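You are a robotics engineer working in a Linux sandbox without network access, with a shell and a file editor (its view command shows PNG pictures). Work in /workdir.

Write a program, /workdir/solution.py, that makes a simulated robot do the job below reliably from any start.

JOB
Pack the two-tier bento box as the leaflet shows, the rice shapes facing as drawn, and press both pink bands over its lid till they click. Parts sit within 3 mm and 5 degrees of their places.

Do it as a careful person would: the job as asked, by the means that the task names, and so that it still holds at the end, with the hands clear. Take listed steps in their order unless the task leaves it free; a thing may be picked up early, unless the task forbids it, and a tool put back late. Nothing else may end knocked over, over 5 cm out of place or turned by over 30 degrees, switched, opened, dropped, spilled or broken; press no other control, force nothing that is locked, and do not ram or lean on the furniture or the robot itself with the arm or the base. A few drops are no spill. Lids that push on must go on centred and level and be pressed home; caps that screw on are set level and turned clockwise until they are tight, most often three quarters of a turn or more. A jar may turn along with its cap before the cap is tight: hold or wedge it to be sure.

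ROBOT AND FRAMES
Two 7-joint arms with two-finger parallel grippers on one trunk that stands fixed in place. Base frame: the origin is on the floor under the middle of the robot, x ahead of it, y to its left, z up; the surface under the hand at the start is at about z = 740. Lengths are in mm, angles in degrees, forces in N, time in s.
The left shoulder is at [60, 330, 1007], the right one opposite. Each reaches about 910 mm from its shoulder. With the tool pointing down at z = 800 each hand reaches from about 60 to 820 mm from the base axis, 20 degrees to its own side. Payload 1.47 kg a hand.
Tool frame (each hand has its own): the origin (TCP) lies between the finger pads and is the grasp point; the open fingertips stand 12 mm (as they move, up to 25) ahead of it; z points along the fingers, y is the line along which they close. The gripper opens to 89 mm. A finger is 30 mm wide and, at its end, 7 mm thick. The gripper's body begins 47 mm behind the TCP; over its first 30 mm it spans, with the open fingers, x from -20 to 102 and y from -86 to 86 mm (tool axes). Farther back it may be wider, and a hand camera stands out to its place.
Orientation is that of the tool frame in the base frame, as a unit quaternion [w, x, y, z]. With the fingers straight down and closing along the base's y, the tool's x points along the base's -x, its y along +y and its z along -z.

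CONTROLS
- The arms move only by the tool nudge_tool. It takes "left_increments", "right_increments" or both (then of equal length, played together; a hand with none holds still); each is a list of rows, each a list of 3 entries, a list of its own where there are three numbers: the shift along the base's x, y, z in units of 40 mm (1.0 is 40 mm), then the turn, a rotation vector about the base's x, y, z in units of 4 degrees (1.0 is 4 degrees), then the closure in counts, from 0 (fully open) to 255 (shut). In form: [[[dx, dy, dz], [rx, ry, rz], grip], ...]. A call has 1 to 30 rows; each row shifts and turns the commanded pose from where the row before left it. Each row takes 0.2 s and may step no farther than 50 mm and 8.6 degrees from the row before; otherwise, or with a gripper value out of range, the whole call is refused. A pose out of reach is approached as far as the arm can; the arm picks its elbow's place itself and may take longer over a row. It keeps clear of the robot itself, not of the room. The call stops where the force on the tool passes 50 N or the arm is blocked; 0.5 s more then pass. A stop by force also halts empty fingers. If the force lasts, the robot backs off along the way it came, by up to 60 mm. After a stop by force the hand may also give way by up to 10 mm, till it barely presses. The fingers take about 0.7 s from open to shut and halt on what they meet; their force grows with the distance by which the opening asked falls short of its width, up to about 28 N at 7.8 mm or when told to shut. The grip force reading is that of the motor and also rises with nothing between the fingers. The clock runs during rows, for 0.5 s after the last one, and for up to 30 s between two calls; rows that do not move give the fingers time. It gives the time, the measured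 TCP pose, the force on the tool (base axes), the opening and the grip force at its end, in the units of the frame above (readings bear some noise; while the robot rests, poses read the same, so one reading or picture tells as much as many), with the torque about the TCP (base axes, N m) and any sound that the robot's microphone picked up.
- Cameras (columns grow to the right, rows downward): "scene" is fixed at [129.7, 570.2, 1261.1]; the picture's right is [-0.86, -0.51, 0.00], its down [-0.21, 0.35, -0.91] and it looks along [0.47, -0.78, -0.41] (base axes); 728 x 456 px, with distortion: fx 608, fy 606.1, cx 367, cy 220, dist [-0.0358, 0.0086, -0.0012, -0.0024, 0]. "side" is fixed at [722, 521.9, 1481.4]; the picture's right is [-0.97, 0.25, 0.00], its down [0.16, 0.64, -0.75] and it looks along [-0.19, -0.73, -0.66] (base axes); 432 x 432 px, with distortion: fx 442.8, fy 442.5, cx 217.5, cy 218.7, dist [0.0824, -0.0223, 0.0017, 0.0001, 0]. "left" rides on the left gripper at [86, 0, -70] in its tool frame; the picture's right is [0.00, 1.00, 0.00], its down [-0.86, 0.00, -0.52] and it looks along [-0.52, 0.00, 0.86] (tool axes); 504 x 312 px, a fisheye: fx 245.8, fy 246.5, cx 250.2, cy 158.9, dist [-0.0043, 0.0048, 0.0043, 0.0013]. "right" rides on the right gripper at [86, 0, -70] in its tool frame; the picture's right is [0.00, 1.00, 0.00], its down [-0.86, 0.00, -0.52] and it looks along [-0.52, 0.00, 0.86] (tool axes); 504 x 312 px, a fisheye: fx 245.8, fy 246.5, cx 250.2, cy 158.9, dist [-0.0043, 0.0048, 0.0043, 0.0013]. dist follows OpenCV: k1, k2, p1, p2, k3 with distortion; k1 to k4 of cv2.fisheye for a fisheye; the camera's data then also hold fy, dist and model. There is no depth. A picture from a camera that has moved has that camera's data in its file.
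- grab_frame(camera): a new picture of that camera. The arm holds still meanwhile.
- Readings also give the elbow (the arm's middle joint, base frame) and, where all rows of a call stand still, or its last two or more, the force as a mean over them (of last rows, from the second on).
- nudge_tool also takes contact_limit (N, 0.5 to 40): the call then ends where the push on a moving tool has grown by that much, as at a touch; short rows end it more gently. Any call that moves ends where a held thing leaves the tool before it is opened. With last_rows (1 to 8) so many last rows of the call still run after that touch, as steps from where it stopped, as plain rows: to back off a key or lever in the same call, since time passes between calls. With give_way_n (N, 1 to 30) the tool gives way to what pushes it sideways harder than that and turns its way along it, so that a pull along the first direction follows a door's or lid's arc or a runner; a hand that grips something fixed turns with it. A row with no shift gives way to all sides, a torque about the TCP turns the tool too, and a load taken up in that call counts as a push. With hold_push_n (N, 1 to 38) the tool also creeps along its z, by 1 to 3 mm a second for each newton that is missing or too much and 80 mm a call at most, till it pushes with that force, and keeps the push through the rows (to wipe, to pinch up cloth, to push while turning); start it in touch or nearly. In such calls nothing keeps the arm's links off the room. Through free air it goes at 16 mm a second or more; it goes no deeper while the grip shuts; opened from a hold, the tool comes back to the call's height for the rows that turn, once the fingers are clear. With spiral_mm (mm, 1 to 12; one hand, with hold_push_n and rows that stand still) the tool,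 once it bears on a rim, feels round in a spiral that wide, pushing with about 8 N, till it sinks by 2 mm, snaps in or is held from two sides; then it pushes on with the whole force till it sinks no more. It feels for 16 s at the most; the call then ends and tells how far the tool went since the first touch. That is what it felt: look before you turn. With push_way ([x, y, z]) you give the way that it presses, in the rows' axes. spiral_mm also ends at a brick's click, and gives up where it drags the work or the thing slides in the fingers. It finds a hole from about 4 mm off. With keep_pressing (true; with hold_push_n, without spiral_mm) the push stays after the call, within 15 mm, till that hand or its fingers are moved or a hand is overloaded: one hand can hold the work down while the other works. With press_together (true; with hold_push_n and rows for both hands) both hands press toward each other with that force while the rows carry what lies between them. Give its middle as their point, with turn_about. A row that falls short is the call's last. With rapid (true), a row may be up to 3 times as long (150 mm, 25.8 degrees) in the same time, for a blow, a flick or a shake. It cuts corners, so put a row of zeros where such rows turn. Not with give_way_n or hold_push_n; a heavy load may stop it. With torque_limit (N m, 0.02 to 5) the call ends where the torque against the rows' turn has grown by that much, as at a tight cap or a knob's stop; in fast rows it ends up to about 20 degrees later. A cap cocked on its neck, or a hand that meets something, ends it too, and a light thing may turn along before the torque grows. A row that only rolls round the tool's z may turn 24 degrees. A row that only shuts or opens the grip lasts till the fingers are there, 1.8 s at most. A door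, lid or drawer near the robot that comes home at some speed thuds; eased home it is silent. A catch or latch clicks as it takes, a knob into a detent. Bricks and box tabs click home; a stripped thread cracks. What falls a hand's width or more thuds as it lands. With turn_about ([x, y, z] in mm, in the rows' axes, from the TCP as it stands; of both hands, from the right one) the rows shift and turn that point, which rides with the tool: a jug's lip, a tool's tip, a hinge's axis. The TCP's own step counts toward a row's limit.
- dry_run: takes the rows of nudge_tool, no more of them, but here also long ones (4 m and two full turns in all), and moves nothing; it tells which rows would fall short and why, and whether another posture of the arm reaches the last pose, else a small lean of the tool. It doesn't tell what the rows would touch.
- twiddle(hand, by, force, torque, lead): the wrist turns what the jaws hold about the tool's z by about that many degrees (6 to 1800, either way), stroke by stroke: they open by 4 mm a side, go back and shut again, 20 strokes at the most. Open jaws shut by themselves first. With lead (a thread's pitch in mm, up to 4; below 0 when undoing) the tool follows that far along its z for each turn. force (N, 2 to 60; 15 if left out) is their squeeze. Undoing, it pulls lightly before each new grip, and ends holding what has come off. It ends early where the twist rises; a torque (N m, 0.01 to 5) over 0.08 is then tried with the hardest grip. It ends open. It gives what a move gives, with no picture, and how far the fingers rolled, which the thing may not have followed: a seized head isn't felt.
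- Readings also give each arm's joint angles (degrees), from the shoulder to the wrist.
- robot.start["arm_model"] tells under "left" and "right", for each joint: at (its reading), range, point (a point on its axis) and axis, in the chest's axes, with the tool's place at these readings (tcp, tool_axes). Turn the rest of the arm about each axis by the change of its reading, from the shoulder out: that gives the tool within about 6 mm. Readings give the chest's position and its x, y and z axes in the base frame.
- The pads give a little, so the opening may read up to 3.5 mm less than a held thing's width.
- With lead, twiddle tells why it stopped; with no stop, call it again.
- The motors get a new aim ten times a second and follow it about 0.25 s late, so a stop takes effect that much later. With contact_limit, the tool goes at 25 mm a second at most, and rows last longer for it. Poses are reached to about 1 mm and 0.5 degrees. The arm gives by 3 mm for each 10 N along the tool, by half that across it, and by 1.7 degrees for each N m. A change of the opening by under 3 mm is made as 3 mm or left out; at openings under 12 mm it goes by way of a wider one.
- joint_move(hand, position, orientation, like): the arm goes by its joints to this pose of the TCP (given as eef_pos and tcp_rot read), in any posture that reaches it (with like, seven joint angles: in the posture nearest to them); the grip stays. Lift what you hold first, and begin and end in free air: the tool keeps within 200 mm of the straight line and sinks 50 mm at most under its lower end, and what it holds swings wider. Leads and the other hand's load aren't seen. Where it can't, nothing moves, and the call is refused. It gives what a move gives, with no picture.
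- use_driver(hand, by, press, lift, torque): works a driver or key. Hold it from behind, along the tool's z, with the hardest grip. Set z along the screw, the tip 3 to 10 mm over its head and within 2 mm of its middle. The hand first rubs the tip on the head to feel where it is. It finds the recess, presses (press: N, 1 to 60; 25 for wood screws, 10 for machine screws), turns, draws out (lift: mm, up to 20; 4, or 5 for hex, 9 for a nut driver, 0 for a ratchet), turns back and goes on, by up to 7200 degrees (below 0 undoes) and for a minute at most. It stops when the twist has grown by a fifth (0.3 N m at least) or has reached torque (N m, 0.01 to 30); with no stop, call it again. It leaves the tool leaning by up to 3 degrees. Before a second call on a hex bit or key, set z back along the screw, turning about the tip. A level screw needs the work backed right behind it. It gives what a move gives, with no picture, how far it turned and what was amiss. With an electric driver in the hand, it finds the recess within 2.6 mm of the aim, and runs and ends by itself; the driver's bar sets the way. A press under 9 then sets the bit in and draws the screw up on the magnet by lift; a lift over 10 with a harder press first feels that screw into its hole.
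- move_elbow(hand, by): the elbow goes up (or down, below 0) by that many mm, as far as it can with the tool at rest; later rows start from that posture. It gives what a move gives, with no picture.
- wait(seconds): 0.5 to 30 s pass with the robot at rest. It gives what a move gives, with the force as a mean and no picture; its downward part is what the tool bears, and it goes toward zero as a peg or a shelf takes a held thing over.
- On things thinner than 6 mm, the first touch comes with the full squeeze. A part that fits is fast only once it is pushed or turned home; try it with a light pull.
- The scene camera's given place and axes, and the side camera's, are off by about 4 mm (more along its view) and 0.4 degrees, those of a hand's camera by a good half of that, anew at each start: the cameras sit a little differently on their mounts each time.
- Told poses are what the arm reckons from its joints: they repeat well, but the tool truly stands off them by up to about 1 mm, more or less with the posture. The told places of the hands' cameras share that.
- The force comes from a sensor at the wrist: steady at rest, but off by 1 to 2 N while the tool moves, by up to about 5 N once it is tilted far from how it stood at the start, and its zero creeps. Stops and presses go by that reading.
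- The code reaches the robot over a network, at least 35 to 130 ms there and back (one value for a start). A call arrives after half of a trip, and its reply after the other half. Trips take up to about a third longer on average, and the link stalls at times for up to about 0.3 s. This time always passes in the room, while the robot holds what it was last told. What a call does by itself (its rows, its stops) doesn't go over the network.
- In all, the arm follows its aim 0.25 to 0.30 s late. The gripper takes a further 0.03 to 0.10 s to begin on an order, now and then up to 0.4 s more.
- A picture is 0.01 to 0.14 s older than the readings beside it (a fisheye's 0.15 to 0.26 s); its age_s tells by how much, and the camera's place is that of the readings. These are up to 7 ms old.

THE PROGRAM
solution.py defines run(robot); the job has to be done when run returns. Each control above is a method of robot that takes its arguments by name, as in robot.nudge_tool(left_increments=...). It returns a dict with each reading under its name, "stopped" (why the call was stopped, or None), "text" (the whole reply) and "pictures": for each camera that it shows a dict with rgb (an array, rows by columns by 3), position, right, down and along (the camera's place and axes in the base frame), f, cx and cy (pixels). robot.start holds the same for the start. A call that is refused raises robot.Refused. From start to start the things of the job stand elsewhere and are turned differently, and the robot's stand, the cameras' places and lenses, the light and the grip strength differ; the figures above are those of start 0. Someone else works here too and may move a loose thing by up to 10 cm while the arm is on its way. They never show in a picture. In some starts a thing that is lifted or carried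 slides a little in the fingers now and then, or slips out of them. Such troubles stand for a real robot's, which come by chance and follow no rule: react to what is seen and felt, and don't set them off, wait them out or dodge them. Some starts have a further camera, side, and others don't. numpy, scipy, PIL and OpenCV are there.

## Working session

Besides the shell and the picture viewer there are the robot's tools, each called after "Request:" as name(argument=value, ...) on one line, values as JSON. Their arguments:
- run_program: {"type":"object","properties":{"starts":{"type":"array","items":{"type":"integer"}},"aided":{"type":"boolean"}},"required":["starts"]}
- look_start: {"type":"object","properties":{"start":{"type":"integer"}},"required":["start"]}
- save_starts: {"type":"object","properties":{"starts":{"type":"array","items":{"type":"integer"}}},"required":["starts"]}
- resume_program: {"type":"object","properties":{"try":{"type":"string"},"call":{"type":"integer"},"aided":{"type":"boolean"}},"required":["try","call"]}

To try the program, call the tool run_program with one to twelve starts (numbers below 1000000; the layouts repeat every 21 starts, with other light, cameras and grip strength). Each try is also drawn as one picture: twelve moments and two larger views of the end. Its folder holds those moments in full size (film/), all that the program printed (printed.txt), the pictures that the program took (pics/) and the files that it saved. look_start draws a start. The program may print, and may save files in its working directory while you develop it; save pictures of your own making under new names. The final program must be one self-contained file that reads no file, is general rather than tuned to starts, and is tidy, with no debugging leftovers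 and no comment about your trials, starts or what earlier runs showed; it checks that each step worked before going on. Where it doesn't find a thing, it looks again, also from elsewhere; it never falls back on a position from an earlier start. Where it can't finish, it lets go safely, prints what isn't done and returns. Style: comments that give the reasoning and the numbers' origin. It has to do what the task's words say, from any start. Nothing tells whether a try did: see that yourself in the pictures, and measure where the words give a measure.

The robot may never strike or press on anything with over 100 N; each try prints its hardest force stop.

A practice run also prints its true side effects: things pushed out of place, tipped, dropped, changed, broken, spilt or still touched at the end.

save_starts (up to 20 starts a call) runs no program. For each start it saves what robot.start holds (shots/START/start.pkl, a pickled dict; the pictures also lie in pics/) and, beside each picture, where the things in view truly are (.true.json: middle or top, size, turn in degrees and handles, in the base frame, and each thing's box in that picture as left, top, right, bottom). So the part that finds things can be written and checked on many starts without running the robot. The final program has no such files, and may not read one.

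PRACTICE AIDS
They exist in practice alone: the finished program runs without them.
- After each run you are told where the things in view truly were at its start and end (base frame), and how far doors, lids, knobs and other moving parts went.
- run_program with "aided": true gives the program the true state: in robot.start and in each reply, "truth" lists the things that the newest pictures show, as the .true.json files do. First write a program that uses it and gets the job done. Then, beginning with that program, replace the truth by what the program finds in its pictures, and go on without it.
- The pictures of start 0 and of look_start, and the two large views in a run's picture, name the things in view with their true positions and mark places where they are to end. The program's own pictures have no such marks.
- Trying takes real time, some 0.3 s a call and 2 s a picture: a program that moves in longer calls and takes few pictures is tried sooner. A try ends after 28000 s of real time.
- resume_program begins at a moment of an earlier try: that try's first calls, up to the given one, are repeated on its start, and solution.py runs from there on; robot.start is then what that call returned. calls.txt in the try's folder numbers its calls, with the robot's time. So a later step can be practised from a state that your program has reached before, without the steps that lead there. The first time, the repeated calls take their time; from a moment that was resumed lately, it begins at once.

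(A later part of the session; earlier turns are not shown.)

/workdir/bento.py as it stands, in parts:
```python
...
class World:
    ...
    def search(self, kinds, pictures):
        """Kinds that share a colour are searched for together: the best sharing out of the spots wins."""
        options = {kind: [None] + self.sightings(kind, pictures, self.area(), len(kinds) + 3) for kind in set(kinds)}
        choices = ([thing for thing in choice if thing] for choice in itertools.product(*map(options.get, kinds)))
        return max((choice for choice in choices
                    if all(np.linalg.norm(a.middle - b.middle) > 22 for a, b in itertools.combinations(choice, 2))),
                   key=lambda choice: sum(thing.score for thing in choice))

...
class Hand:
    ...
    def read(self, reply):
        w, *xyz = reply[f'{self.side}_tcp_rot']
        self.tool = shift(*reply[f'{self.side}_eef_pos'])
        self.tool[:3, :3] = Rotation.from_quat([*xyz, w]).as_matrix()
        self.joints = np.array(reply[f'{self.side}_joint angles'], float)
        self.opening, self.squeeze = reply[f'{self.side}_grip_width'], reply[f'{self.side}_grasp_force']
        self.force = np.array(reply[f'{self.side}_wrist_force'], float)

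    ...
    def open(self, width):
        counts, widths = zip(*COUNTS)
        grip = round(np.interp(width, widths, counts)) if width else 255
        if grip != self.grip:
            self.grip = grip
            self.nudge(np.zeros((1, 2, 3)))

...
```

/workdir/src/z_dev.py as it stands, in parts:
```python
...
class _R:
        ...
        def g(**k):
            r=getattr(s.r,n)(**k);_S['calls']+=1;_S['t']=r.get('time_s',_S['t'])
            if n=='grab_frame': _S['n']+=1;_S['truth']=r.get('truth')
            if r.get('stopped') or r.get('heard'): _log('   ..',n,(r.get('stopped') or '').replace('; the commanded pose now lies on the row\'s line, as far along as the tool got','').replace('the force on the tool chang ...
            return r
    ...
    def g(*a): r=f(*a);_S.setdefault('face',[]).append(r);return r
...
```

View /workdir/v/a.png

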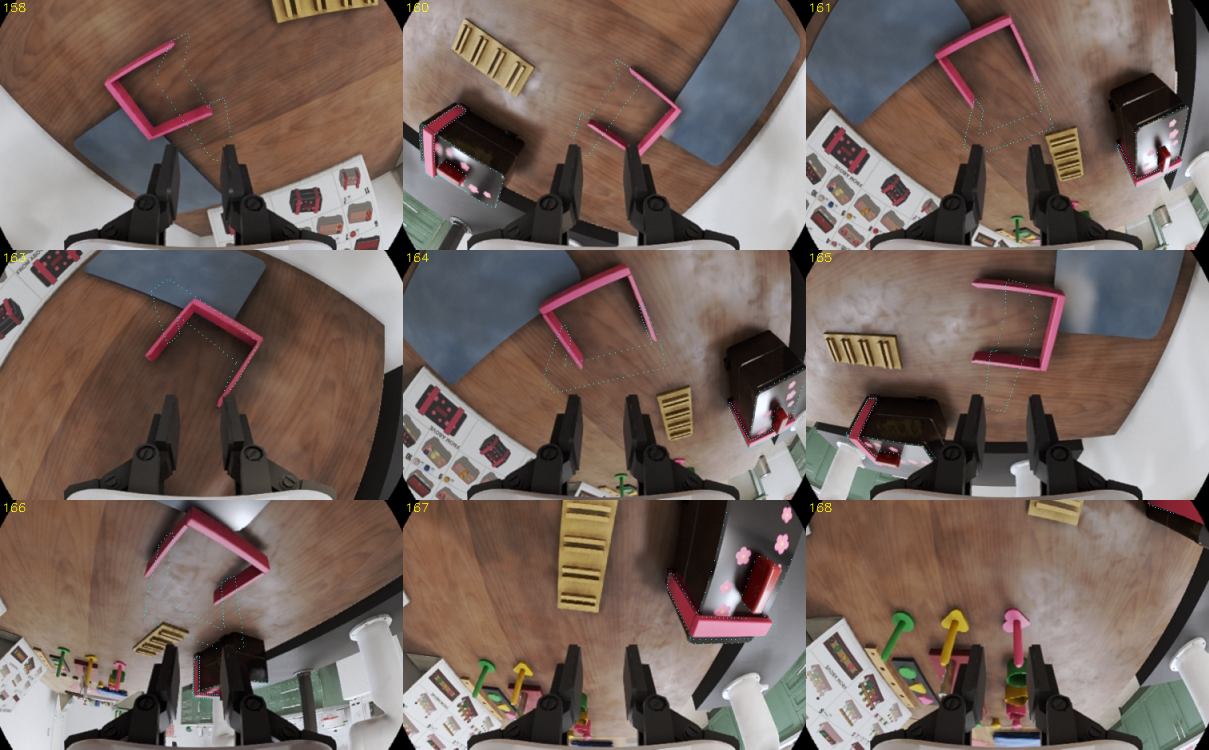

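```bash
cd /workdir && python rv.py 060_95 0.7 3 139 140 141 143 145 147; cat src/e_arm.py | sed -n 255,423p
```

```text
        self.idle = forward(self.side, self.joints)[1][0]

    def park(self):
        if distance(self.tool, REST[self.side]) > 5:
            self.travel(REST[self.side])
            self.settle()

    def arm_gap(self, balls):
        """For each row of balls, how far the forearm stays from the room and the things, and all
        from the other arm."""
        apart = np.linalg.norm(balls[:, :, None] - self.other.idle, axis=-1) - RADII - RADII[:, None] - 10
        forearm = balls[:, :-3]
        gaps, lowest = self.world.room_gap(forearm), forearm[..., 2].min(initial=np.inf) - RADII[0]
        for thing in self.world.things[1:]:
            _, low, high = thing.skin
            if high[2] > lowest - 30 and thing is not self.load:
                gaps = np.minimum(gaps, np.linalg.norm(forearm - np.clip(forearm, low, high), axis=-1))
        return np.minimum((gaps - RADII[:-3]).min(1), apart.min((1, 2)))

    def gap(self, tool, opening=None, ignore=None, limit=MARGIN):
        """How far the hand, with what it holds, stays from everything at a pose."""
        boxes = hand_boxes(round(self.opening if opening is None else opening, 1))
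        gap = self.world.gap(tool, boxes, (ignore, self.load), limit)
        if self.load and ignore is not self.load:
            carried = self.load, *self.load.contents.values()
            gap = min(gap, self.world.gap(tool @ self.held, self.load.shape.bounds, carried, limit))
        return gap

    def shunned(self, joints):
        return (np.abs(joints[:, None] - self.refused).max(2) < 10).any(1)

    def posture(self, tool, like=None):
        """The best joint angles for a pose and their cost, or None. If angles to be like are
        given, that counts for more than ease."""
        joints, cost = postures(self.side, tool)
        if len(joints):
            change = np.abs(joints - (self.joints if like is None else like)).max(1)
            cost = cost + change / (300 if like is None else 15)
            gaps = self.arm_gap(forward(self.side, joints)[1])
            cost = np.where((gaps > 5) & ~self.shunned(joints), cost + np.maximum(30 - gaps, 0) / 15, np.inf)
            if cost.min() < np.inf:
                return joints[cost.argmin()], cost.min()
        return None

    def is_near(self, tool):
        """Whether the arm gets to a pose in much the posture that it has, with room to spare."""
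        joints, _ = postures(self.side, tool)
        now, then = forward(self.side, self.joints)[1], forward(self.side, joints)[1]
        # With the upper arm upright, its joints' angles say little; the elbow's place stands for them.
        alike = (np.abs(joints - self.joints)[:, 3:].max(1) < 25) & (np.linalg.norm(then - now, axis=2)[:, 0] < 130)
        return alike.any() and np.median(self.arm_gap(then[alike])) > min(self.arm_gap(now)[0] - 3, 5)

    def waypoints(self, start, end):
        """Cuts a move of the joints into pieces so short that the arm can take no other way."""
        longest = np.array([45, 45, 45, 45, 60, 60, 150]) * (.6 if self.load else 1)
        return np.linspace(start, end, int(max(np.abs(end - start) / longest)) + 2)[1:]

    def way_is_clear(self, start, end, margin, slack):
        """Checks a straight way between two postures. slack: (place, gap) pairs of the journey's
        ends, which may lie closer to things than the margin."""
        if self.shunned(self.waypoints(start, end)).any():
            return False
        rough = forward(self.side, np.linspace(start, end, 9))[0]
        swept = np.abs(np.diff(rough[:, :3] @ (110, 80, 0, 1), axis=0)).sum() + np.abs(end - start).max()
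        tools, balls = forward(self.side, np.linspace(start, end, int(swept / 16) + 3))
        # An arm that starts too near to something may leave, but not come nearer.
        gaps = self.arm_gap(balls)
        if gaps.min() < min(gaps[0] - 3, 0):
            return False
        for tool in tools:
            need = min([margin] + [gap - 1.5 + .15 * np.linalg.norm(tool[:2, 3] - place) for place, gap in slack])
            if self.gap(tool) < need - .01:
                return False
        return True

    def detours(self, start, end):
        """Postures to both sides of the straight way between two, at their height and a little over it."""
        between = np.linspace(start, end, 4)
        tools, found = forward(self.side, between)[0], []
        line = np.linspace(tools[0, :3, 3], tools[-1, :3, 3], 4)
        line[:, 2], across = line[:, 2].max(), unit(np.cross(line[-1] - line[0], UP))
        ways = (0, 20), (0, 70), (-100, 5), (100, 5), (-190, 15), (190, 15)
        for i, (aside, up) in itertools.product(range(4), ways):
            via = shift(*line[i] + aside * across + up * UP - tools[i, :3, 3]) @ tools[i]
            found.append(via[0, 3] > FRONT and self.gap(via) >= MARGIN and self.posture(via, between[i]))
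        return [posture[0] for posture in found if posture]

    def route(self, goal, like=None, margin=MARGIN):
        """Postures that lead to a pose, or None. joint_move heeds no obstacle, so each leg is checked
        here; legs are only checked once they are part of the shortest way that is left."""
        last = self.posture(goal, like)
        if last is None:
            return None
        nodes = [self.joints, last[0]]
        for tool, joints in ((self.tool, self.joints), (goal, last[0])):
            # Ways out: up, back, from under the sill, and to the open air where the wrist can turn over.
            level, aloft = turn(z=yaw_of(tool @ DOWN)) @ DOWN, np.array([450, SHOULDER[self.side][1] * .4, 1020])
            ways = ((0, 0, 60), -90 * tool[:3, 2], (-30, 30, 150), (0, 70, 5), (0, 150, 20), (0, 90, 70),
                    aloft - tool[:3, 3])
            vias = [shift(*way) @ tool for way in ways]
            vias += [shift(*tool[:2, 3] * .85, 1000) @ level, shift(*aloft) @ level]
            nodes += [found[0] for found in (self.posture(via, joints) for via in vias) if found]
        if self.load:
            nodes += self.detours(*nodes[:2])
        nodes = np.array(nodes)
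        slack = [(tool[:2, 3], self.gap(tool)) for tool in (self.tool, goal)]
        cost = (np.abs(nodes[:, None] - nodes) * (1, 1, 1, 1, .6, .6, .4)).max(2) + 15
        if self.load:
            # What falls from high up turns over or rolls far, so a load goes round things rather than over.
            heights = forward(self.side, nodes)[0][:, 2, 3]
            cost += 3 * np.maximum(heights - heights[:2].max() - 15, 0)
        clear = set()
        while True:
            before = dijkstra(cost, indices=0, return_predecessors=True)[1]
            if before[1] < 0:
                return None
            path = [1]
            while path[0]:
                path.insert(0, before[path[0]])
            for leg in zip(path, path[1:]):
                if leg not in clear and not self.way_is_clear(*nodes[list(leg)], margin, slack):
                    cost[leg] = np.inf
                    break
                clear.add(leg)
            else:
                return list(nodes[path])

    def travel(self, goal, then=None):
        """Goes to a pose by the joints, and by another way if joint_move refuses one. It arrives
        in a posture that also suits the pose to which it will then move straight."""
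        found = None if then is None else self.posture(then)
        like = found and found[0]
        for _ in range(4):
            path = self.route(goal, like) or self.route(goal, like, MARGIN / 3)
            if not path:
                break
            if all(self.swing(joints, goal if np.array_equal(joints, path[-1]) else forward(self.side, joints)[0][0])
                   for leg in zip(path, path[1:]) for joints in self.waypoints(*leg)):
                return
        raise Setback(f'the {self.side} arm has no free way')

    def glide(self, joints):
        """Takes the tool, in slow rows, along the way that it would go by the joints."""
        tools = forward(self.side, np.linspace(self.joints, joints, 9))[0]
        rows = int(8 * max(max(distance(a, b) / LADEN, np.linalg.norm(rotation_between(a, b)) / 6)
                           for a, b in zip(tools, tools[1:]))) + 1
        tools = [self.aim, *forward(self.side, np.linspace(self.joints, joints, rows + 1)[1:])[0]]
        steps = [((b - a)[:3, 3], rotation_between(a, b)) for a, b in zip(tools, tools[1:])]
        for done in range(0, rows, 30):
            if stopped := self.nudge(steps[done:done + 30]):
                raise Setback(f'the {self.side} arm stopped on its way ({stopped})')
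        self.aim = tools[-1]

    def swing(self, joints, tool):
        """Returns whether joint_move took the order. It is too quick for a load, so then it only
        sets the elbow right."""
        if self.load:
            self.glide(joints)
        x, y, z, w = Rotation.from_matrix(tool[:3, :3]).as_quat().tolist()
        try:
            stopped = self.call('joint_move', hand=self.side, position=tool[:3, 3].tolist(),
                                orientation=[w, x, y, z], like=joints.tolist())['stopped']
        except Setback:
            self.refused = np.vstack([self.refused, joints])
            return False
        self.aim = self.tool if stopped else tool
        if stopped:
            raise Setback(f'the {self.side} arm stopped on its way ({stopped})')
        return True
```

View /workdir/v/a.png

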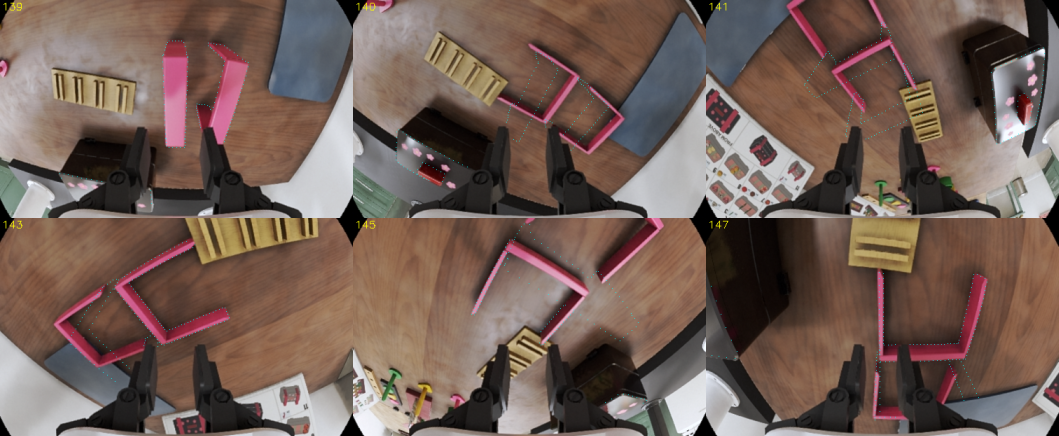

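```bash
cd /workdir && sed -n 95,253p src/e_arm.py
```

```text
def backed_off(tool, by):
    """The tool drawn back as steeply as it can without its pads touching what is between them."""
    return shift(*by * unit(UP - tool[:3, 1] * tool[2, 1])) @ tool


class Hand:
    def __init__(self, side, robot, world):
        self.side, self.robot, self.world = side, robot, world
        self.other = None
        self.read(robot.start)
        # The pose and the grip that the arm was last told.
        self.aim, self.grip = self.tool, 0
        self.mount, self.white = MOUNT, np.ones(3)
        # The thing in the jaws, its pose in the tool frame, and the opening at which it was gripped.
        self.load = self.held = self.gripped = None
        # Whether it is held from within, and whether a catch was heard since it was gripped.
        self.spreads = self.clicked = False
        self.lens = robot.start['pictures'][side]
        # Postures to which joint_move found no way.
        self.refused = np.zeros((0, 7))
        self.settle()

    def read(self, reply):
        w, *xyz = reply[f'{self.side}_tcp_rot']
        self.tool = shift(*reply[f'{self.side}_eef_pos'])
        self.tool[:3, :3] = Rotation.from_quat([*xyz, w]).as_matrix()
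        self.joints = np.array(reply[f'{self.side}_joint angles'], float)
        self.opening, self.squeeze = reply[f'{self.side}_grip_width'], reply[f'{self.side}_grasp_force']
        self.force = np.array(reply[f'{self.side}_wrist_force'], float)

    def call(self, control, **arguments):
        try:
            reply = getattr(self.robot, control)(**arguments)
        except self.robot.Refused as refusal:
            raise Setback(f'{control} was refused: {refusal}') from refusal
        self.read(reply)
        self.other.read(reply)
        self.clicked |= any(sound in str(reply.get('heard')) for sound in ('snap', 'click'))
        if self.load:
            self.load.pose = self.tool @ self.held
            if 'left the tool' in (reply['stopped'] or ''):
                self.load.traces.insert(0, self.load.pose)
        return reply

    def nudge(self, steps, **options):
        """Plays (shift, rotation vector) pairs as rows. Returns why it stopped short, if it did."""
        rows = [[(way / 40).tolist(), (spin / 4).tolist(), self.grip] for way, spin in steps]
        return self.call('nudge_tool', **{f'{self.side}_increments': rows}, **options)['stopped']

    def open(self, width):
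        counts, widths = zip(*COUNTS)
        grip = round(np.interp(width, widths, counts)) if width else 255
        if grip != self.grip:
            self.grip = grip
            self.nudge(np.zeros((1, 2, 3)))

    def move(self, goal, step, **options):
        """Goes straight to a pose in rows of so many mm. Returns why it stopped short, if it did.
        Rows add up on the pose last told, so that is what they are reckoned from."""
        start, way, spin = self.aim, (goal - self.aim)[:3, 3], rotation_between(self.aim, goal)
        rows = int(max(np.linalg.norm(way) / step, np.linalg.norm(spin) / 5)) + 1
        self.aim = goal
        for done in range(0, rows, 30):
            stopped = self.nudge([(way / rows, spin / rows)] * min(30, rows - done), **options)
            if stopped:
                part = (self.tool - start)[:3, 3] @ way / max(way @ way, 1e-9)
                self.aim = about(start[:3, 3], turn(*spin * np.clip(part, 0, 1))) @ start
                self.aim = shift(*way * part) @ self.aim if "row's line" in stopped else self.tool
                return stopped
        return None

    def go(self, goal, step=None):
        """A straight move that has to arrive."""
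        stopped = self.move(goal, step or (LADEN if self.load else BRISK))
        if stopped or distance(self.tool, goal) > 6:
            raise Setback(f'the {self.side} hand did not get there ({stopped})')

    def frame(self):
        """A picture is up to 0.26 s older than its readings, so the arm rests first."""
        self.call('wait', seconds=.5)
        frame = self.robot.grab_frame(camera=self.side)['pictures'][self.side]
        return dict(frame, tool=self.tool, opening=self.opening)

    def look(self):
        return Picture(self.frame(), self.mount, self.white)

    def set_jaws(self, width):
        """Sets the empty jaws, after backing off from anything that they might close or open on."""
        widths, tools = np.linspace(self.opening, width, 6), [self.aim]
        tools += itertools.takewhile(self.is_near, [backed_off(self.aim, by) for by in (15, 30, 45)])
        best = max(tools, key=lambda tool: min(self.gap(tool, opening, limit=6) for opening in widths))
        if best is not self.aim:
            self.go(best)
        self.open(width)

    def shut(self, width):
        """The gripper may begin half a second late."""
        self.open(width)
        self.call('wait', seconds=.5)

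    def grasp(self, thing, jaws, held):
        self.shut(jaws.grip)
        # Spreading fingers feel nothing.
        spreads = self.spreads = jaws.grip > jaws.width
        grip = jaws.grip
        for _ in range(3):
            # A ball that rests on its side is taller, and is taken higher up: with the jaws over
            # 26 mm wide to let it go, the fingers would jam in the tier and lift it.
            too_low = thing.kind in BALLS and jaws.loose < 26 < self.opening + 2.6
            if spreads or self.squeeze > 1.2 and not too_low:
                break
            # The gripper makes no change of under 3 mm.
            self.open(min(self.opening + 4, jaws.wide))
            if too_low:
                self.go(backed_off(self.aim, 1))
            else:
                grip -= .7
            self.shut(grip)
        if abs(self.opening - jaws.width) > min(4.5, jaws.width / 2) or (self.squeeze < .8 and not spreads):
            self.open(jaws.wide)
            raise Setback(f'the jaws missed the {thing.kind}')
        # The pads centre the thing and turn it square to them; along them it stays where it stood.
        x, _, z = carry(inverse(self.tool), thing.middle) - carry(held, thing.shape.middle)
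        self.load, self.held, thing.traces = thing, shift(x, 0, z) @ held, [thing.pose]
        self.gripped, self.clicked = self.opening, False

    def lost_load(self):
        """Without a hard part the jaws shut. Without food they close a little and stop squeezing.
        Spreading fingers tell nothing, so there the robot's own notice has to do."""
        if self.spreads:
            return len(self.load.traces) > 1
        closed_by = self.gripped - self.opening
        return closed_by > min(6, self.gripped / 2) or closed_by > .4 and self.squeeze < .5

    def release(self, width):
        """The gripper may leave out a change of under 3 mm, and would then keep its hold."""
        self.load = None
        for wider in width, self.gripped + 2.3, self.gripped + 3.3:
            self.shut(wider)
            if abs(self.opening - self.gripped) > .9:
                break

    def press(self):
        """Presses down by about 3 N more with each step until something clicks, eases off again
        and returns whether it did. Under load the arm sags outward by a third of the way that it
        is told down, so each step makes up for that and steers back over the spot."""
        start, spot, self.clicked = self.aim, self.tool[:2, 3], False
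        inward = unit(SHOULDER[self.side][:2] - spot)
        for _ in range(20):
            way = np.r_[.8 * inward + .7 * (spot - self.tool[:2, 3]), -2.5]
            self.aim = shift(*way) @ self.aim
            self.nudge([(way, np.zeros(3))])
            # Catches take up to about 35 N.
            if self.clicked or self.force[2] > 41:
                break
        self.move(start, 5)
        return self.clicked

    def settle(self):
```

```bash
cd /workdir && sed -n 1,150p src/f_grasps.py
```

```text
# --------------------------------------------------------------------------------------- grasps

# Openings: on the way in, where the pads touch, as asked for to hold, and to let go. Hard parts
# get the full grip. Food gives by 1 to 2 N a millimetre and dents from 7 N on, so it is squeezed
# by 2 to 3 mm.
Jaws = namedtuple('Jaws', 'wide width grip loose')
# pose: the tool in the thing's frame. packs: whether the thing can be put in its place with it.
Grasp = namedtuple('Grasp', 'pose jaws cost packs')
# The hand stands this far off before it takes a thing and after it has let go.
HOVER = 55.0
# The fingers point down by at least this much: leaning by over 63 degrees, the wrist is among the parts.
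STEEPEST = -.45


def grasps(tip, ways, jaws, leans, packs=True, eases=((0, 0),), cost=0.0):
    """Grasps with the fingertips at a point of the thing. Way 0 closes along its y. The hand may
    lean about the closing line, a lean over 0 raising the camera. An ease moves the tips aside
    and up."""
    return [Grasp(shift(*tip) @ turn(z=way) @ shift(z=up) @ turn(y=lean) @ DOWN @ shift(aside, 0, -tip_ahead(jaws.width)),
                  jaws, cost + (lean / 30) ** 2 + abs(aside) / 7 + up / 4, packs)
            for way in ways for lean in leans for aside, up in eases]


def fetching(tip, ways, jaws, ups=(0, 4, 8), cost=0.0):
    """Grasps for getting a thing out of a tight or far place, onto the open table."""
    return grasps(tip, ways, jaws, (0, -15, 15, -24, 24, -33, 33, -45, 45, 57), False,
                  list(itertools.product((0, -6, 6), ups)), cost)


def laid(side, lying):
    """Grasps that were given for a thing on its side, in the thing's own frame."""
    return [grasp._replace(pose=inverse(side) @ grasp.pose, packs=False) for grasp in lying]


def round_grasps(kind, level, jaws, ups):
    """Fetching grasps for a round part: as it stands, with the tips at a level, and as it lies,
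    with the tips 6 mm under its axis."""
    side, = SHAPES[kind].sides
    lying = fetching(carry(side, (level + 4) * UP) - 6 * UP, (90, 270), jaws, (0, 2), cost=1)
    return fetching(level * UP, (0,), jaws, ups) + laid(side, lying)


def rice_grasps(kind):
    """A rice shape is packed with the pads at its front and back. Its sides are nowhere so
    slanted that the pads would slip, so it can be fetched any way round."""
    shape, result = SHAPES[kind], []
    for way in range(0, shape.repeat, 15):
        points = carry(turn(z=-way), shape.corners)
        low, high = points[:, 1].min(), points[:, 1].max()
        # Along the pads, the contacts are where the two outermost parts face each other.
        ends = [points[np.abs(points[:, 1] - end) < .3, 0].mean() for end in (low, high)]
        tip = carry(turn(z=way), np.array([np.mean(ends), (low + high) / 2, 10]))
        jaws = Jaws(*high - low + np.array([13, 0, -2.2, 6.4]))
        result += fetching(tip, (way,), jaws, cost=abs(ends[0] - ends[1]) / 15)
        if way == 0:
            result += grasps(tip, (0, 180), jaws, (0, -15, 15))
    return result


def lying_grasps(kind):
    """Grasps from above for a slice that lies where the hand cannot lean: by its flat faces, and
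    by its widest part if it is a rice shape."""
    shape, result = SHAPES[kind], []
    for side, way in itertools.product(shape.sides, (0, 90) if shape.repeat else (0,)):
        points = carry(turn(z=-way) @ side, shape.corners)
        low, high = points[:, 1].min(), points[:, 1].max()
        level = min(points[np.abs(points[:, 1] - end) < .3, 2].mean() for end in (low, high))
        tip = carry(turn(z=way), np.array([points[:, 0].mean(), (low + high) / 2, level - 4]))
        jaws = Jaws(*high - low + np.array([13, 0, -2.2, 6.4]))
        result += laid(side, fetching(tip, (way, way + 180), jaws, (0, 3) if way else (0, 5, 10), cost=2))
    return result


def upturned(kind, standing):
    """A part's fetching grasps, for when it is upside down."""
    return laid(SHAPES[kind].upside_down, [grasp for grasp in standing if not grasp.packs])


def wall_grasps(rim):
    """The box or the tier is pinched by the middle of a wall, 15 mm deep."""
    jaws, leans = Jaws(22, 4, 0, 14), (0, -15, 15, -25, 25)
    return (grasps((0, 46, rim - 15), (0, 180), jaws, leans)
            + grasps((85, 0, rim - 15), (90, 270), jaws, leans, cost=.5))


def flat_grasps(level, way, jaws, leans):
    """Grasps of a divider that lies flat, with the fingers' lower corners so far from its foot."""
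    corners = [carry(turn(z=way) @ turn(y=lean), np.array([15.5, 0, 0])) for lean in leans]
    return [grasp for lean, corner in zip(leans, corners)
            for grasp in laid(FLAT, grasps((level, 0, -2) - corner, (way,), jaws, (lean,)))]


def ball_grasps(chord, width):
    """Only when a ball is held above its middle do the fingers fit into the tier."""
    return (grasps((0, 0, 16.5), (0,), Jaws(38, width - 2, chord, chord + 3.2), (0,))
            + fetching((0, 0, 8), (0,), Jaws(38, width, width - 2.5, 34), (0, 2)))


GRASPS = {
    'box': wall_grasps(45),
    'tier': wall_grasps(51),
    'lid': grasps((0, 0, 25), (90,), Jaws(66, 48, 0, 58), (0, -15, 15, -25, 25, -35, 35))
    + grasps((0, 0, 25), (0,), Jaws(32, 14, 0, 24), (0, -15, 15, -25, 25)),
    # The tips must not stand out under the band's 8 mm bar, or they would land on the lid. One
    # that lies is taken by a leg, so far from the bar that the leaning finger passes over it.
    'band': grasps((0, 0, 95), (90,), Jaws(40, 22, 0, 28), (0,))
    + fetching((0, 0, 90), (90,), Jaws(40, 22, 0, 32), (0,))
    + [grasp for y in (-51, 51)
       for grasp in laid(FLAT, grasps((56, y, 3), (0, 180), Jaws(24, 4, 0, 16), (0, 20, -33, 33, 42)))],
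    # A divider that lies flat is taken by its ends, with the fingers' corners down on the table,
    # and stood up by leaning the hand over. Taken by its long edges, it can only be laid elsewhere.
    'divider': grasps((0, 0, 22), (90,), Jaws(17, 4, 0, 12), (0, -15, 15, -25, 25, -45, 45), eases=((0, 0), (0, 3)))
    + flat_grasps(25, 0, Jaws(OPEN, 87, 0, OPEN), (52, 56))
    + flat_grasps(16.5, 90, Jaws(45, 33, 0, 42), (0, 20, 45)),
    'heart': rice_grasps('heart'),
    'triangle': rice_grasps('triangle'),
    # There is no room for fingers beside a cup in the tier, so it is packed from within: the
    # leaning fingers dip one corner in and spread.
    'cup': grasps((0, 0, 14), (0,), Jaws(14, 21.5, 24, 14), (36, 49), eases=((15, 0),), cost=-3)
    + round_grasps('cup', 11, Jaws(52, 39, 37.5, 47), (0, 3)),
    'roll': grasps((0, 0, 19.5), (0,), Jaws(47, 35.3, 33, 37.5), (0,))
    + round_grasps('roll', 11, Jaws(47, 35.3, 33, 42), (0, 4, 8)),
    'pot': grasps((0, 0, 21), (0,), Jaws(42, 29.4, 27.5, 32), (0,))
    + round_grasps('pot', 16, Jaws(42, 29.4, 27.5, 36), (0, 4)),
    'fish cake': grasps((0, 0, 13), (0,), Jaws(46, 33.8, 31, 36), (0,))
    + round_grasps('fish cake', 8, Jaws(46, 33.8, 31, 41), (0, 3, 6)),
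    'tomato': ball_grasps(21, 25.8),
    'meatball': ball_grasps(21.6, 26.4),
}
GRASPS.update({kind: GRASPS[kind] + upturned(kind, GRASPS[kind]) + lying_grasps(kind) for kind in SLICES})
GRASPS['cup'] += upturned('cup', fetching(11.5 * UP, (90, 270), Jaws(52, 34.5, 32.5, 46), (0,)))
GRASPS['pot'] += upturned('pot', fetching(18 * UP, (90, 270), Jaws(42, 26, 22.5, 36), (0, 4)))

# What the leaflet shows, in its order. Places are in the holder's frame: x along it to the
# right, y to the back. The tier's compartments are too narrow for the fingers' outer bosses, so
# some food is let go from a small drop, or tilted with its inner edge down and the hand leaning
# away from the wall. A tilted part slides inward as it rights itself, so it is let go farther out.
# A cup follows the leaning fingers a little as they leave it.
Step = namedtuple('Step', 'kind holder place drop tilt aside', defaults=(1.0, 0, (0, 0)))
STEPS = [
    Step('divider', 'box', (-28.3, 0, 4), 0), Step('divider', 'box', (28.3, 0, 4), 0),
    Step('heart', 'box', (-57, 0, 4)), Step('triangle', 'box', (0, 0, 4)), Step('heart', 'box', (57, 0, 4)),
    Step('tier', 'box', (0, 0, 39), 0),
    Step('divider', 'tier', (-28.3, 0, 10), 0), Step('divider', 'tier', (28.3, 0, 10), 0),
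    Step('cup', 'tier', (-57, 21.5, 10), aside=(-.7, .5)), Step('cup', 'tier', (-57, -21.5, 10), aside=(-.7, -.5)),
    Step('meatball', 'tier', (-56.7, 21.5, 14)), Step('tomato', 'tier', (-56.7, -21.5, 14)),
    Step('roll', 'tier', (0, 21.5, 10), 7.5), Step('roll', 'tier', (0, -21.5, 10), 7.5),
    Step('fish cake', 'tier', (57, -21, 10), 1, 20, (0, -2.7)), Step('pot', 'tier', (57, 21, 10), 3.5, 13, (0, .8)),
```

```bash
cd /workdir && sed -n '826,840p' runs/060_start99/calls.txt | cut -c1-260; echo; sed -n '639,650p' runs/060_start99/calls.txt | cut -c1-200; cat runs/060_start99/printed.txt; grep -l "limit at 50" runs/0[45]*/log.txt runs/06*/log.txt | tr '\n' ' '; grep -n "ball\|tomato" src/b_shapes.py | head
```

```text
826 1173.4 s nudge_tool
827 1174.2 s nudge_tool
828 1175.2 s nudge_tool
829 1176.3 s wait
830 1177.3 s nudge_tool
831 1178.1 s nudge_tool
832 1179.3 s nudge_tool
833 1180.3 s wait
834 1181.3 s nudge_tool
835 1182.7 s nudge_tool
836 1183.8 s wait
837 1185.0 s nudge_tool
838 1186.4 s nudge_tool
839 1189.2 s nudge_tool
840 1190.1 s joint_move

639 938.9 s wait
640 939.7 s nudge_tool
641 940.5 s nudge_tool
642 942.1 s nudge_tool
643 943.2 s wait
644 944.2 s nudge_tool
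645 945.2 s nudge_tool
646 946.3 s wait
647 948.0 s nudge_tool
648 949.4 s nudge_tool
649 952.2 s nudge_tool
650 953.1 s joint_move
Giving up: the fingertips have no room on the cup.
Not packed: meatball, tomato, roll, roll, fish cake, pot, lid, band, band.
end 1374s calls 995 pics 148 real 1198
runs/060_start99/log.txt 26:def ball(radius, middle):
27:    """A ball whose middle stands so high over its flat foot."""
103:    'tomato': Shape([('tomato', ball(12.9, 12))], 13, 0),
104:    'meatball': Shape([('brown', ball(13.2, 12.3))], 13, 0),
110:BALLS = ('tomato', 'meatball')
```

```bash
cd /workdir && for d in runs/05[6-9]_* runs/060_*; do [ -f $d/log.txt ] && awk -v d=$d '/hover (meatball|tomato)/{k=$5; match($0,/true [^e]*/); tr=substr($0,RSTART,RLENGTH); sub(/.*\] /,"",tr); on=1; s=""} /take /{tk=$0; match(tk,/ y-?[0-9.]+/); ty=substr(tk,RSTART,RLENGTH); pk=(tk ~ /24\.[28]\]/)} /LIFT/{pk=2} on&&/weak/{s=s" w("$6","$7")"} on&&/left the tool/{s=s" L"} on&&/50 N/{s=s" F50"} on&&/grip /{if(pk) print substr(d,6),k,pk,ty,tr,s,"grip",$5,$6; on=0} on&&/SETBACK/{if(pk) print substr(d,6),k,pk,ty,tr,s,"MISS"; on=0}' $d/log.txt; done | grep -v " t0 \| t1 " | sed 's/_start/ /; s/\.0 / /g'
```

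```text
(no output)
```

```bash
cd /workdir && cat > bg.py <<'E'
import glob,re,sys
for d in sorted(glob.glob('runs/0[4-9]*_start*/log.txt')):
    if int(d[5:8])<int(sys.argv[1]): continue
    on=False;pk=0;ty=0
    L=open(d).read().split('\n')
    for i,l in enumerate(L):
        w=l.split()
        if ' take ' in l: pk=1 if re.search(r'24\.[28]\s*\]',l) else 0; ty=float(re.search(r' y(-?[\d.]+)',l)[1])
        if ' point ' in l and ('ball' in l or 'tomato' in l): pk=2; ty=float(re.search(r' y(-?[\d.]+)',l)[1])
        m=re.search(r'hover (meatball|tomato).*true \[.*?\] y(-?[\d.]+) t(\d+)',l)
        if m and pk: on=True;s='';k,y,t=m[1],float(m[2]),int(m[3]);continue
        if on:
            if ' weak ' in l: s+=f' w{w[5]}/{w[6]}'
            if 'left the tool' in l: s+=' L'
            if '50 N' in l: s+=' F50'
            if ' grip ' in l or 'SETBACK' in l:
                on=False
                res=next((re.sub(r'.*RESULT \S+ (\[.*?\]|None).*true',r'\1',x) for x in L[i:i+30] if 'RESULT '+k in x),'')
                ld=next((' '.join(x.split()[4:6]) for x in L[i:i+8] if '  load' in x),'')
                if t>8: print(d[5:-8].replace('_start',' '),k[:4],pk,f'rel{(y-ty)%180:.0f} t{t}',s,'g',*w[4:6],'ld',ld,re.sub(r' +',' ',res))
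E
python bg.py 44
```

```text
Traceback (most recent call last):
  File "/workdir/bg.py", line 8, in <module>
    if ' take ' in l: pk=1 if re.search(r'24\.[28]\s*\]',l) else 0; ty=float(re.search(r' y(-?[\d.]+)',l)[1])
                                                                             ~~~~~~~~~~~~~~~~~~~~~~~~~~~~^^^
TypeError: 'NoneType' object is not subscriptable
```

```bash
cd /workdir && sed -i "s/if ' take ' in l:/if re.search(' take (left|right)',l):/" bg.py && python bg.py 44
```

```text
(no output)
```

```bash
cd /workdir && grep -m3 -A3 "24.4 21.6" runs/060_start99/log.txt | cut -c1-200 | head -5; sed -i 's/hover (meatball|tomato)\.\*true/hover ().*true/; s/if m and pk: on=True;s=..;k,y,t=m\[1\]/if m and pk: on=True;s="";k,y,t=kk/; s/^        w=l.split()/        w=l.split()\n        if " == meat" in l or " == tomato" in l: kk=w[4]/' bg.py; python bg.py 44
```

```text
931s c631 p91  take right 378.9,-347.6,781.5 y-134.9 t0.0 [38.  24.4 21.6 24.8]
937s c637 p92   hover 379.1,-348.1,739.9 y-59.9 t0.0 m0.18 e0.24 w0.19 | true [379.0, -349.0, 753.0] y1.0 t76 err [ 0.1  0.9 -0.3]
942s c642 p92    .. nudge_tool stopped in row 1 (right hand): the held thing left the tool; the commanded pose is now the measured one  [([379.2, -348.0, 783.4], [-0.3, 0.3, 0.8])]
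943s c643 p92   weak 21.6 22.9 1.1
--
044 53 toma 1 rel30 t172  g 22.1 1.4 ld 22.1 2.1 [1.1 0. ] [-1.4 -0.3] y-60.0 t172 z790.0
044 55 meat 1 rel18 t104  g 24.3 4.8 ld 24.3 5.0 [3.4 0. ] [-2.3 0.4] y102.0 t79 z787.0
044 56 toma 1 rel75 t63  g 22.8 4.0 ld 22.8 4.1 [1. 0.] [-0.2 -0.7] y-15.0 t63 z783.0
044 57 meat 1 rel136 t76  g 24.0 4.5 ld 23.6 4.3 [1.3 0. ] [-0.3 -0.6] y227.0 t76 z784.0
044 57 toma 1 rel110 t107  g 22.3 2.7 ld 21.1 0.0 [0.4 0. ] [-1.2 0.3] y105.0 t145 z788.0
044 57 toma 1 rel70 t107  g 23.2 4.2 ld 21.1 0.0 [0.4 0. ] [-1.2 0.3] y105.0 t145 z788.0
044 57 toma 1 rel15 t145  g 22.3 3.3 ld 22.3 3.0 [0.4 0. ] [-1.2 0.3] y105.0 t145 z788.0
046 23 meat 1 rel78 t76  g 23.6 3.5 ld 23.6 3.6 [3.2 0. ] [0.8 1.7] y-12.0 t76 z787.0
046 48 toma 1 rel120 t106  g 22.9 4.2 ld 20.7 0.1 [6.8 0. ] [ 5.7 -1.5] y194.0 t107 z788.0
053 23 meat 1 rel77 t76  g 23.6 3.7 ld 23.6 3.8 [3.5 0. ] [2.8 0.7] y-11.0 t76 z787.0
053 44 meat 1 rel63 t76  g 24.4 6.3 ld 24.4 6.3 [4.1 0. ] [ 4.8 -0.2] y-28.0 t75 z792.0
053 55 meat 1 rel21 t104  g 24.3 4.7 ld 24.3 5.0 [3.6 0. ] [1.7 4.5] y115.0 t104 z786.0
053 64 meat 1 rel46 t175  g 23.2 2.3 ld 23.2 2.7 [2. 0.] [-0.1 1.9] y-226.0 t175 z791.0
053 65 meat 1 rel77 t76  g 23.9 4.7 ld 23.9 4.6 [2.3 0. ] [4.5 2. ] y-13.0 t72 z792.0
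056 55 meat 1 rel2 t104  g 23.2 2.8 ld 23.2 3.4 [1.3 0. ] [-0.2 -1.3] y94.0 t104 z788.0
056 68 toma 1 rel10 t140  g 22.4 2.2 ld 22.4 2.8 [1.2 0. ] [-0.6 0.3] y-81.0 t139 z785.0
056 69 toma 1 rel16 t106  g 23.0 4.4 ld 23.0 4.6 [1.3 0. ] [-2.3 0.6] y-73.0 t107 z786.0
056 74 toma 1 rel60 t172  L L g 22.1 1.5 ld 22.1 1.6 [1.9 0. ] [-1.2 -1.8] y-31.0 t172 z790.0
056 76 meat 1 rel156 t104  g 22.8 2.0 ld 22.8 2.1 [1. 0.] [-0.4 0.4] y66.0 t104 z787.0
056 77 toma 1 rel150 t63  w21.7/0.0 g 23.2 5.0 ld 23.2 5.3 [0.6 0. ] [-0.1 0.1] y61.0 t63 z783.0
056 78 meat 1 rel17 t76  w22.4/0.3 g 22.4 0.3 ld 22.4 0.2 None [356.9 61.4] y92.0 t76 z731.0
056 78 meat 1 rel122 t76  g 22.8 1.5 ld 22.0 0.1 None [357. 61.1] y94.0 t76 z731.0
056 86 meat 1 rel77 t76  w22.4/0.4 L g 23.1 4.0 ld 23.1 3.5 [0. 0.] [-0.3 0.6] y-6.0 t76 z787.0
059 67 meat 2 rel116 t77  g 23.1 3.3 ld 23.1 3.6 [1.9 0. ] [-1.3 1.5] y233.0 t77 z787.0
059 67 meat 1 rel146 t77  w21.9/0.8 g 23.1 5.4 ld 23.1 5.2 [1.9 0. ] [-1.3 1.5] y233.0 t77 z787.0
060 107 meat 1 rel110 t76  g 23.0 4.0 ld 23.0 4.1 [0.1 0. ] [-0.1 -0. ] y21.0 t73 z787.0
060 85 meat 1 rel46 t175  g 22.7 2.7 ld 22.7 2.9 [1.1 0. ] [0. 1.3] y-225.0 t175 z791.0
060 90 toma 1 rel136 t106  g 23.1 4.2 ld 23.1 3.8 [0.6 0. ] [-0.2 0.1] y226.0 t107 z786.0
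060 95 toma 1 rel46 t172  g 22.4 2.9 ld 22.4 3.2 [1.2 0. ] [-1.3 0.5] y-45.0 t172 z790.0
060 97 meat 1 rel20 t104  g 22.8 2.7 ld 22.8 1.9 [1.4 0. ] [ 1.8 -0.3] y110.0 t104 z787.0
060 98 toma 1 rel136 t63  w21.1/0.2 g 19.9 2.0 ld 21.1 0.1 None [259.9 58.5] y-58.0 t63 z730.0
060 98 toma 1 rel152 t63  g 22.2 2.6 ld 22.2 1.6 [4.6 0. ] [-5.4 1.7] y57.0 t47 z784.0
060 99 meat 1 rel136 t76  L w22.9/1.1 g 21.2 5.0 ld 22.0 0.1 None [356.9 56.8] y91.0 t76 z731.0
060 99 meat 1 rel121 t76  w23.2/0.3 w21.2/0.9 g 21.2 0.9 ld 21.2 0.0 None [356.9 55.7] y91.0 t76 z731.0
060 99 meat 1 rel121 t76  w22.3/0.9 w21.2/0.4 w20.3/0.4 g the jaws ld  [2. 0.] [-2.3 -0.4] y211.0 t76 z785.0
060 99 meat 1 rel121 t76  w20.9/0.6 F50 g 20.3 2.8 ld 20.3 2.1 [2. 0.] [-2.3 -0.4] y211.0 t76 z785.0
060 99 meat 2 rel121 t76  g 23.9 6.8 ld 23.9 6.4 [3.2 0. ] [-1.2 2.8] y229.0 t93 z786.0
060 99 meat 2 rel139 t93  w21.6/0.8 g 22.0 3.1 ld 20.3 0.1 
```

```bash
cd /workdir && cat > lq.py <<'E'
import glob,re,sys,collections,numpy as np
S=collections.defaultdict(list)
for d in sorted(glob.glob('runs/0[4-9]*_start*/log.txt')):
    if int(d[5:8])<44: continue
    L=open(d).read().split('\n');kk=None;g=None
    for i,l in enumerate(L):
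        w=l.split()
        if ' == ' in l: kk=w[4]
        if '  grip ' in l: g=float(w[4]),float(w[5])
        if '  load ' in l and kk in('heart','triangle','roll','pot','fish','meatball','tomato') and g:
            o,s=float(w[4]),float(w[5])
            res=next((x for x in L[i:i+14] if 'RESULT' in x or 'SETBACK' in x),'')
            if s<.9 and g[0]-o<=.4: print(d[5:-8],kk,g,o,s,' '.join(res.split()[3:8]))
            S[kk].append(s)
for k,v in S.items(): v=np.array(v);print(k,len(v),np.percentile(v[v>.5],[0,2,10,50,100]))
E
python lq.py; sed -n 150,230p src/f_grasps.py
```

```text
044_start59 roll (33.6, 1.4) 33.6 0.8 RESULT roll [1. 0.] -1.0,0.1,-0.0
045_start45 fish (23.6, 0.1) 23.6 0.1 SETBACK the right hand did
053_start62 tomato (21.6, 1.5) 21.6 0.5 RESULT tomato [0.7 0. ]
056_start69 meatball (22.6, 0.5) 22.6 0.8 RESULT meatball [1. 0.] 0.2,1.0,0.0
056_start78 meatball (22.4, 0.3) 22.4 0.2 RESULT meatball None -0.0,0.0,-0.0 y0.0
heart 147 [1.4   1.968 2.52  3.5   5.7  ]
triangle 61 [1.1   1.348 1.7   2.7   4.4  ]
meatball 60 [0.8   0.912 1.5   3.    6.3  ]
tomato 50 [1.    1.258 1.63  3.05  7.4  ]
roll 102 [0.8 1.  1.2 1.7 2.8]
fish 80 [1.1 1.2 1.5 2.  2.6]
pot 68 [15.1 17.1 17.4 17.9 18.8]
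    Step('fish cake', 'tier', (57, -21, 10), 1, 20, (0, -2.7)), Step('pot', 'tier', (57, 21, 10), 3.5, 13, (0, .8)),
    Step('lid', 'tier', (0, 0, 45), 0),
    Step('band', 'lid', (-55.3, 0, -74), 0), Step('band', 'lid', (55.3, 0, -74), 0),
]
TIER, = (step for step in STEPS if step.kind == 'tier')
CUP_OF = {step: STEPS[i - 2] for i, step in enumerate(STEPS) if step.kind in BALLS}
# Points on top of the hard parts at which the fingertips feel whether they are down.
FEEL = {'divider': [(0, -18, 33), (0, 18, 33)], 'tier': [(-72, -46, 51), (72, 46, 51)],
        'lid': [(-68, -32, 15), (68, 32, 15)], 'band': [(0, 0, 100)]}
# Ways of setting the shut fingertips on a point; only for want of room do they stand aside.
TOUCHES = [touch for aside in (0, -7, 7) for touch in
           grasps((0, 0, 0), range(0, 360, 90), Jaws(0, 0, 0, 0), (0,), eases=((aside, 0),), cost=abs(aside))]
# The jaws get into the compartment of the cups at an opening of 21 mm, with 2.6 mm to spare.
DIPS = grasps((0, 0, 16.5), (90, 270), Jaws(21, 21, 21, 21), (0,))


def releases(step):
    """The poses, in the holder's frame, at which a step's part may be let go."""
    x, y, z = step.place
    shape = SHAPES[step.kind]
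    inner_edge = (x, y - np.sign(y) * shape.radius, z)
    pose = about(inner_edge, turn(x=np.sign(y) * step.tilt)) @ shift(x, y, z)
    pose = shift(*step.aside, step.drop) @ pose
    return [pose @ turn(z=yaw) for yaw in range(0, 360, shape.repeat or (180 if step.tilt else 90))]


def difficulty(hand, tool, opening, closed, thing, tight):
    """What speaks against a hand coming in to a pose and closing there. The boxes round the hand are a little
    generous, so a gap of just under nothing may do, but under the tight one it costs much."""
    if tool[2, 2] > STEEPEST:
        return np.inf
    gap = 8.0
    for by, width in (0, opening), (0, closed), (12, opening), (30, opening), (HOVER, opening):
        gap = min(gap, hand.gap(backed_off(tool, by), width, thing, gap))
        if gap < -.7:
            return np.inf
    hemmed = all(any(hand.gap(shift(*by * way) @ backed_off(tool, HOVER), opening, thing, 8) < 8 for by in (35, 70))
                 for way in (UP, -tool[:3, 2]))
    low = hand.posture(tool)
    high = low and hand.posture(backed_off(tool, HOVER), low[0])
    cost = (8 - gap) / 4 + 3 * max(tight - gap, 0) + 3 * hemmed + tilt_of(tool @ DOWN) / 40
    return low[1] + cost if high else np.inf


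class Carry:
    """How a hand takes a thing and where it lets it go. held: the thing in the tool's frame.
    choice: which of the goals it goes to. goal: the thing's pose on release, which may differ from
    that by a symmetry. If it is packed: the step, and release, the goal in the holder's frame."""

    def __init__(self, hand, thing, jaws, held=None, choice=None, goal=None):
        self.hand, self.thing, self.jaws, self.held, self.choice, self.goal = hand, thing, jaws, held, choice, goal
        self.step = self.release = None
        # Where the thing came from, and how often it was offered to its place.
        self.origin, self.offers = None, 0


def plan_carry(hands, thing, goals, packing):
    """The easiest Carry to one of the goals, or None. hands and goals come with a cost each. A
    grip like one that has failed before costs more. For what has fallen into a tight place,
    the jaws may come in with only 2.5 mm to spare on each side."""
    best, lowest = None, np.inf
    usable = [grasp for grasp in GRASPS[thing.kind] if grasp.packs == packing or not (packing or thing.kind in FOOD)]
    usable += [grasp._replace(jaws=grasp.jaws._replace(wide=grasp.jaws.width + 5), cost=grasp.cost + 4)
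               for grasp in usable if thing.fallen and grasp.jaws.wide > grasp.jaws.width]
    ups, extras = np.array([goal[2] for goal, _ in goals]), np.array([extra for _, extra in goals], float)
    for grasp, (hand, cost) in itertools.product(sorted(usable, key=lambda grasp: grasp.cost), hands):
        cost, choices = cost + grasp.cost, np.flatnonzero(ups @ grasp.pose[:, 2] < STEEPEST)
        if cost + extras[choices].min(initial=np.inf) + 1 >= lowest:
            continue
        helds = [inverse(symmetry @ grasp.pose) for symmetry in thing.shape.symmetries]
        takes = [difficulty(hand, thing.pose @ inverse(held), *grasp.jaws[:2], thing, 2)
                 + 2 * sum(tried.hand is hand and np.abs(tried.held - held)[:3, :3].max() < .3 for tried in thing.tried)
                 for held in helds]
        cost, held, widest = cost + min(takes), helds[np.argmin(takes)], max(grasp.jaws.grip, grasp.jaws.loose)
        for choice in choices:
            tool, total = goals[choice][0] @ grasp.pose, cost + extras[choice]
            if total + tilt_of(tool @ DOWN) / 40 < lowest:
                total += difficulty(hand, tool, widest, grasp.jaws.width, thing, 0 if packing else 2)
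                if total < lowest:
                    best, lowest = Carry(hand, thing, grasp.jaws, held, choice, tool @ held), total
    return best
```

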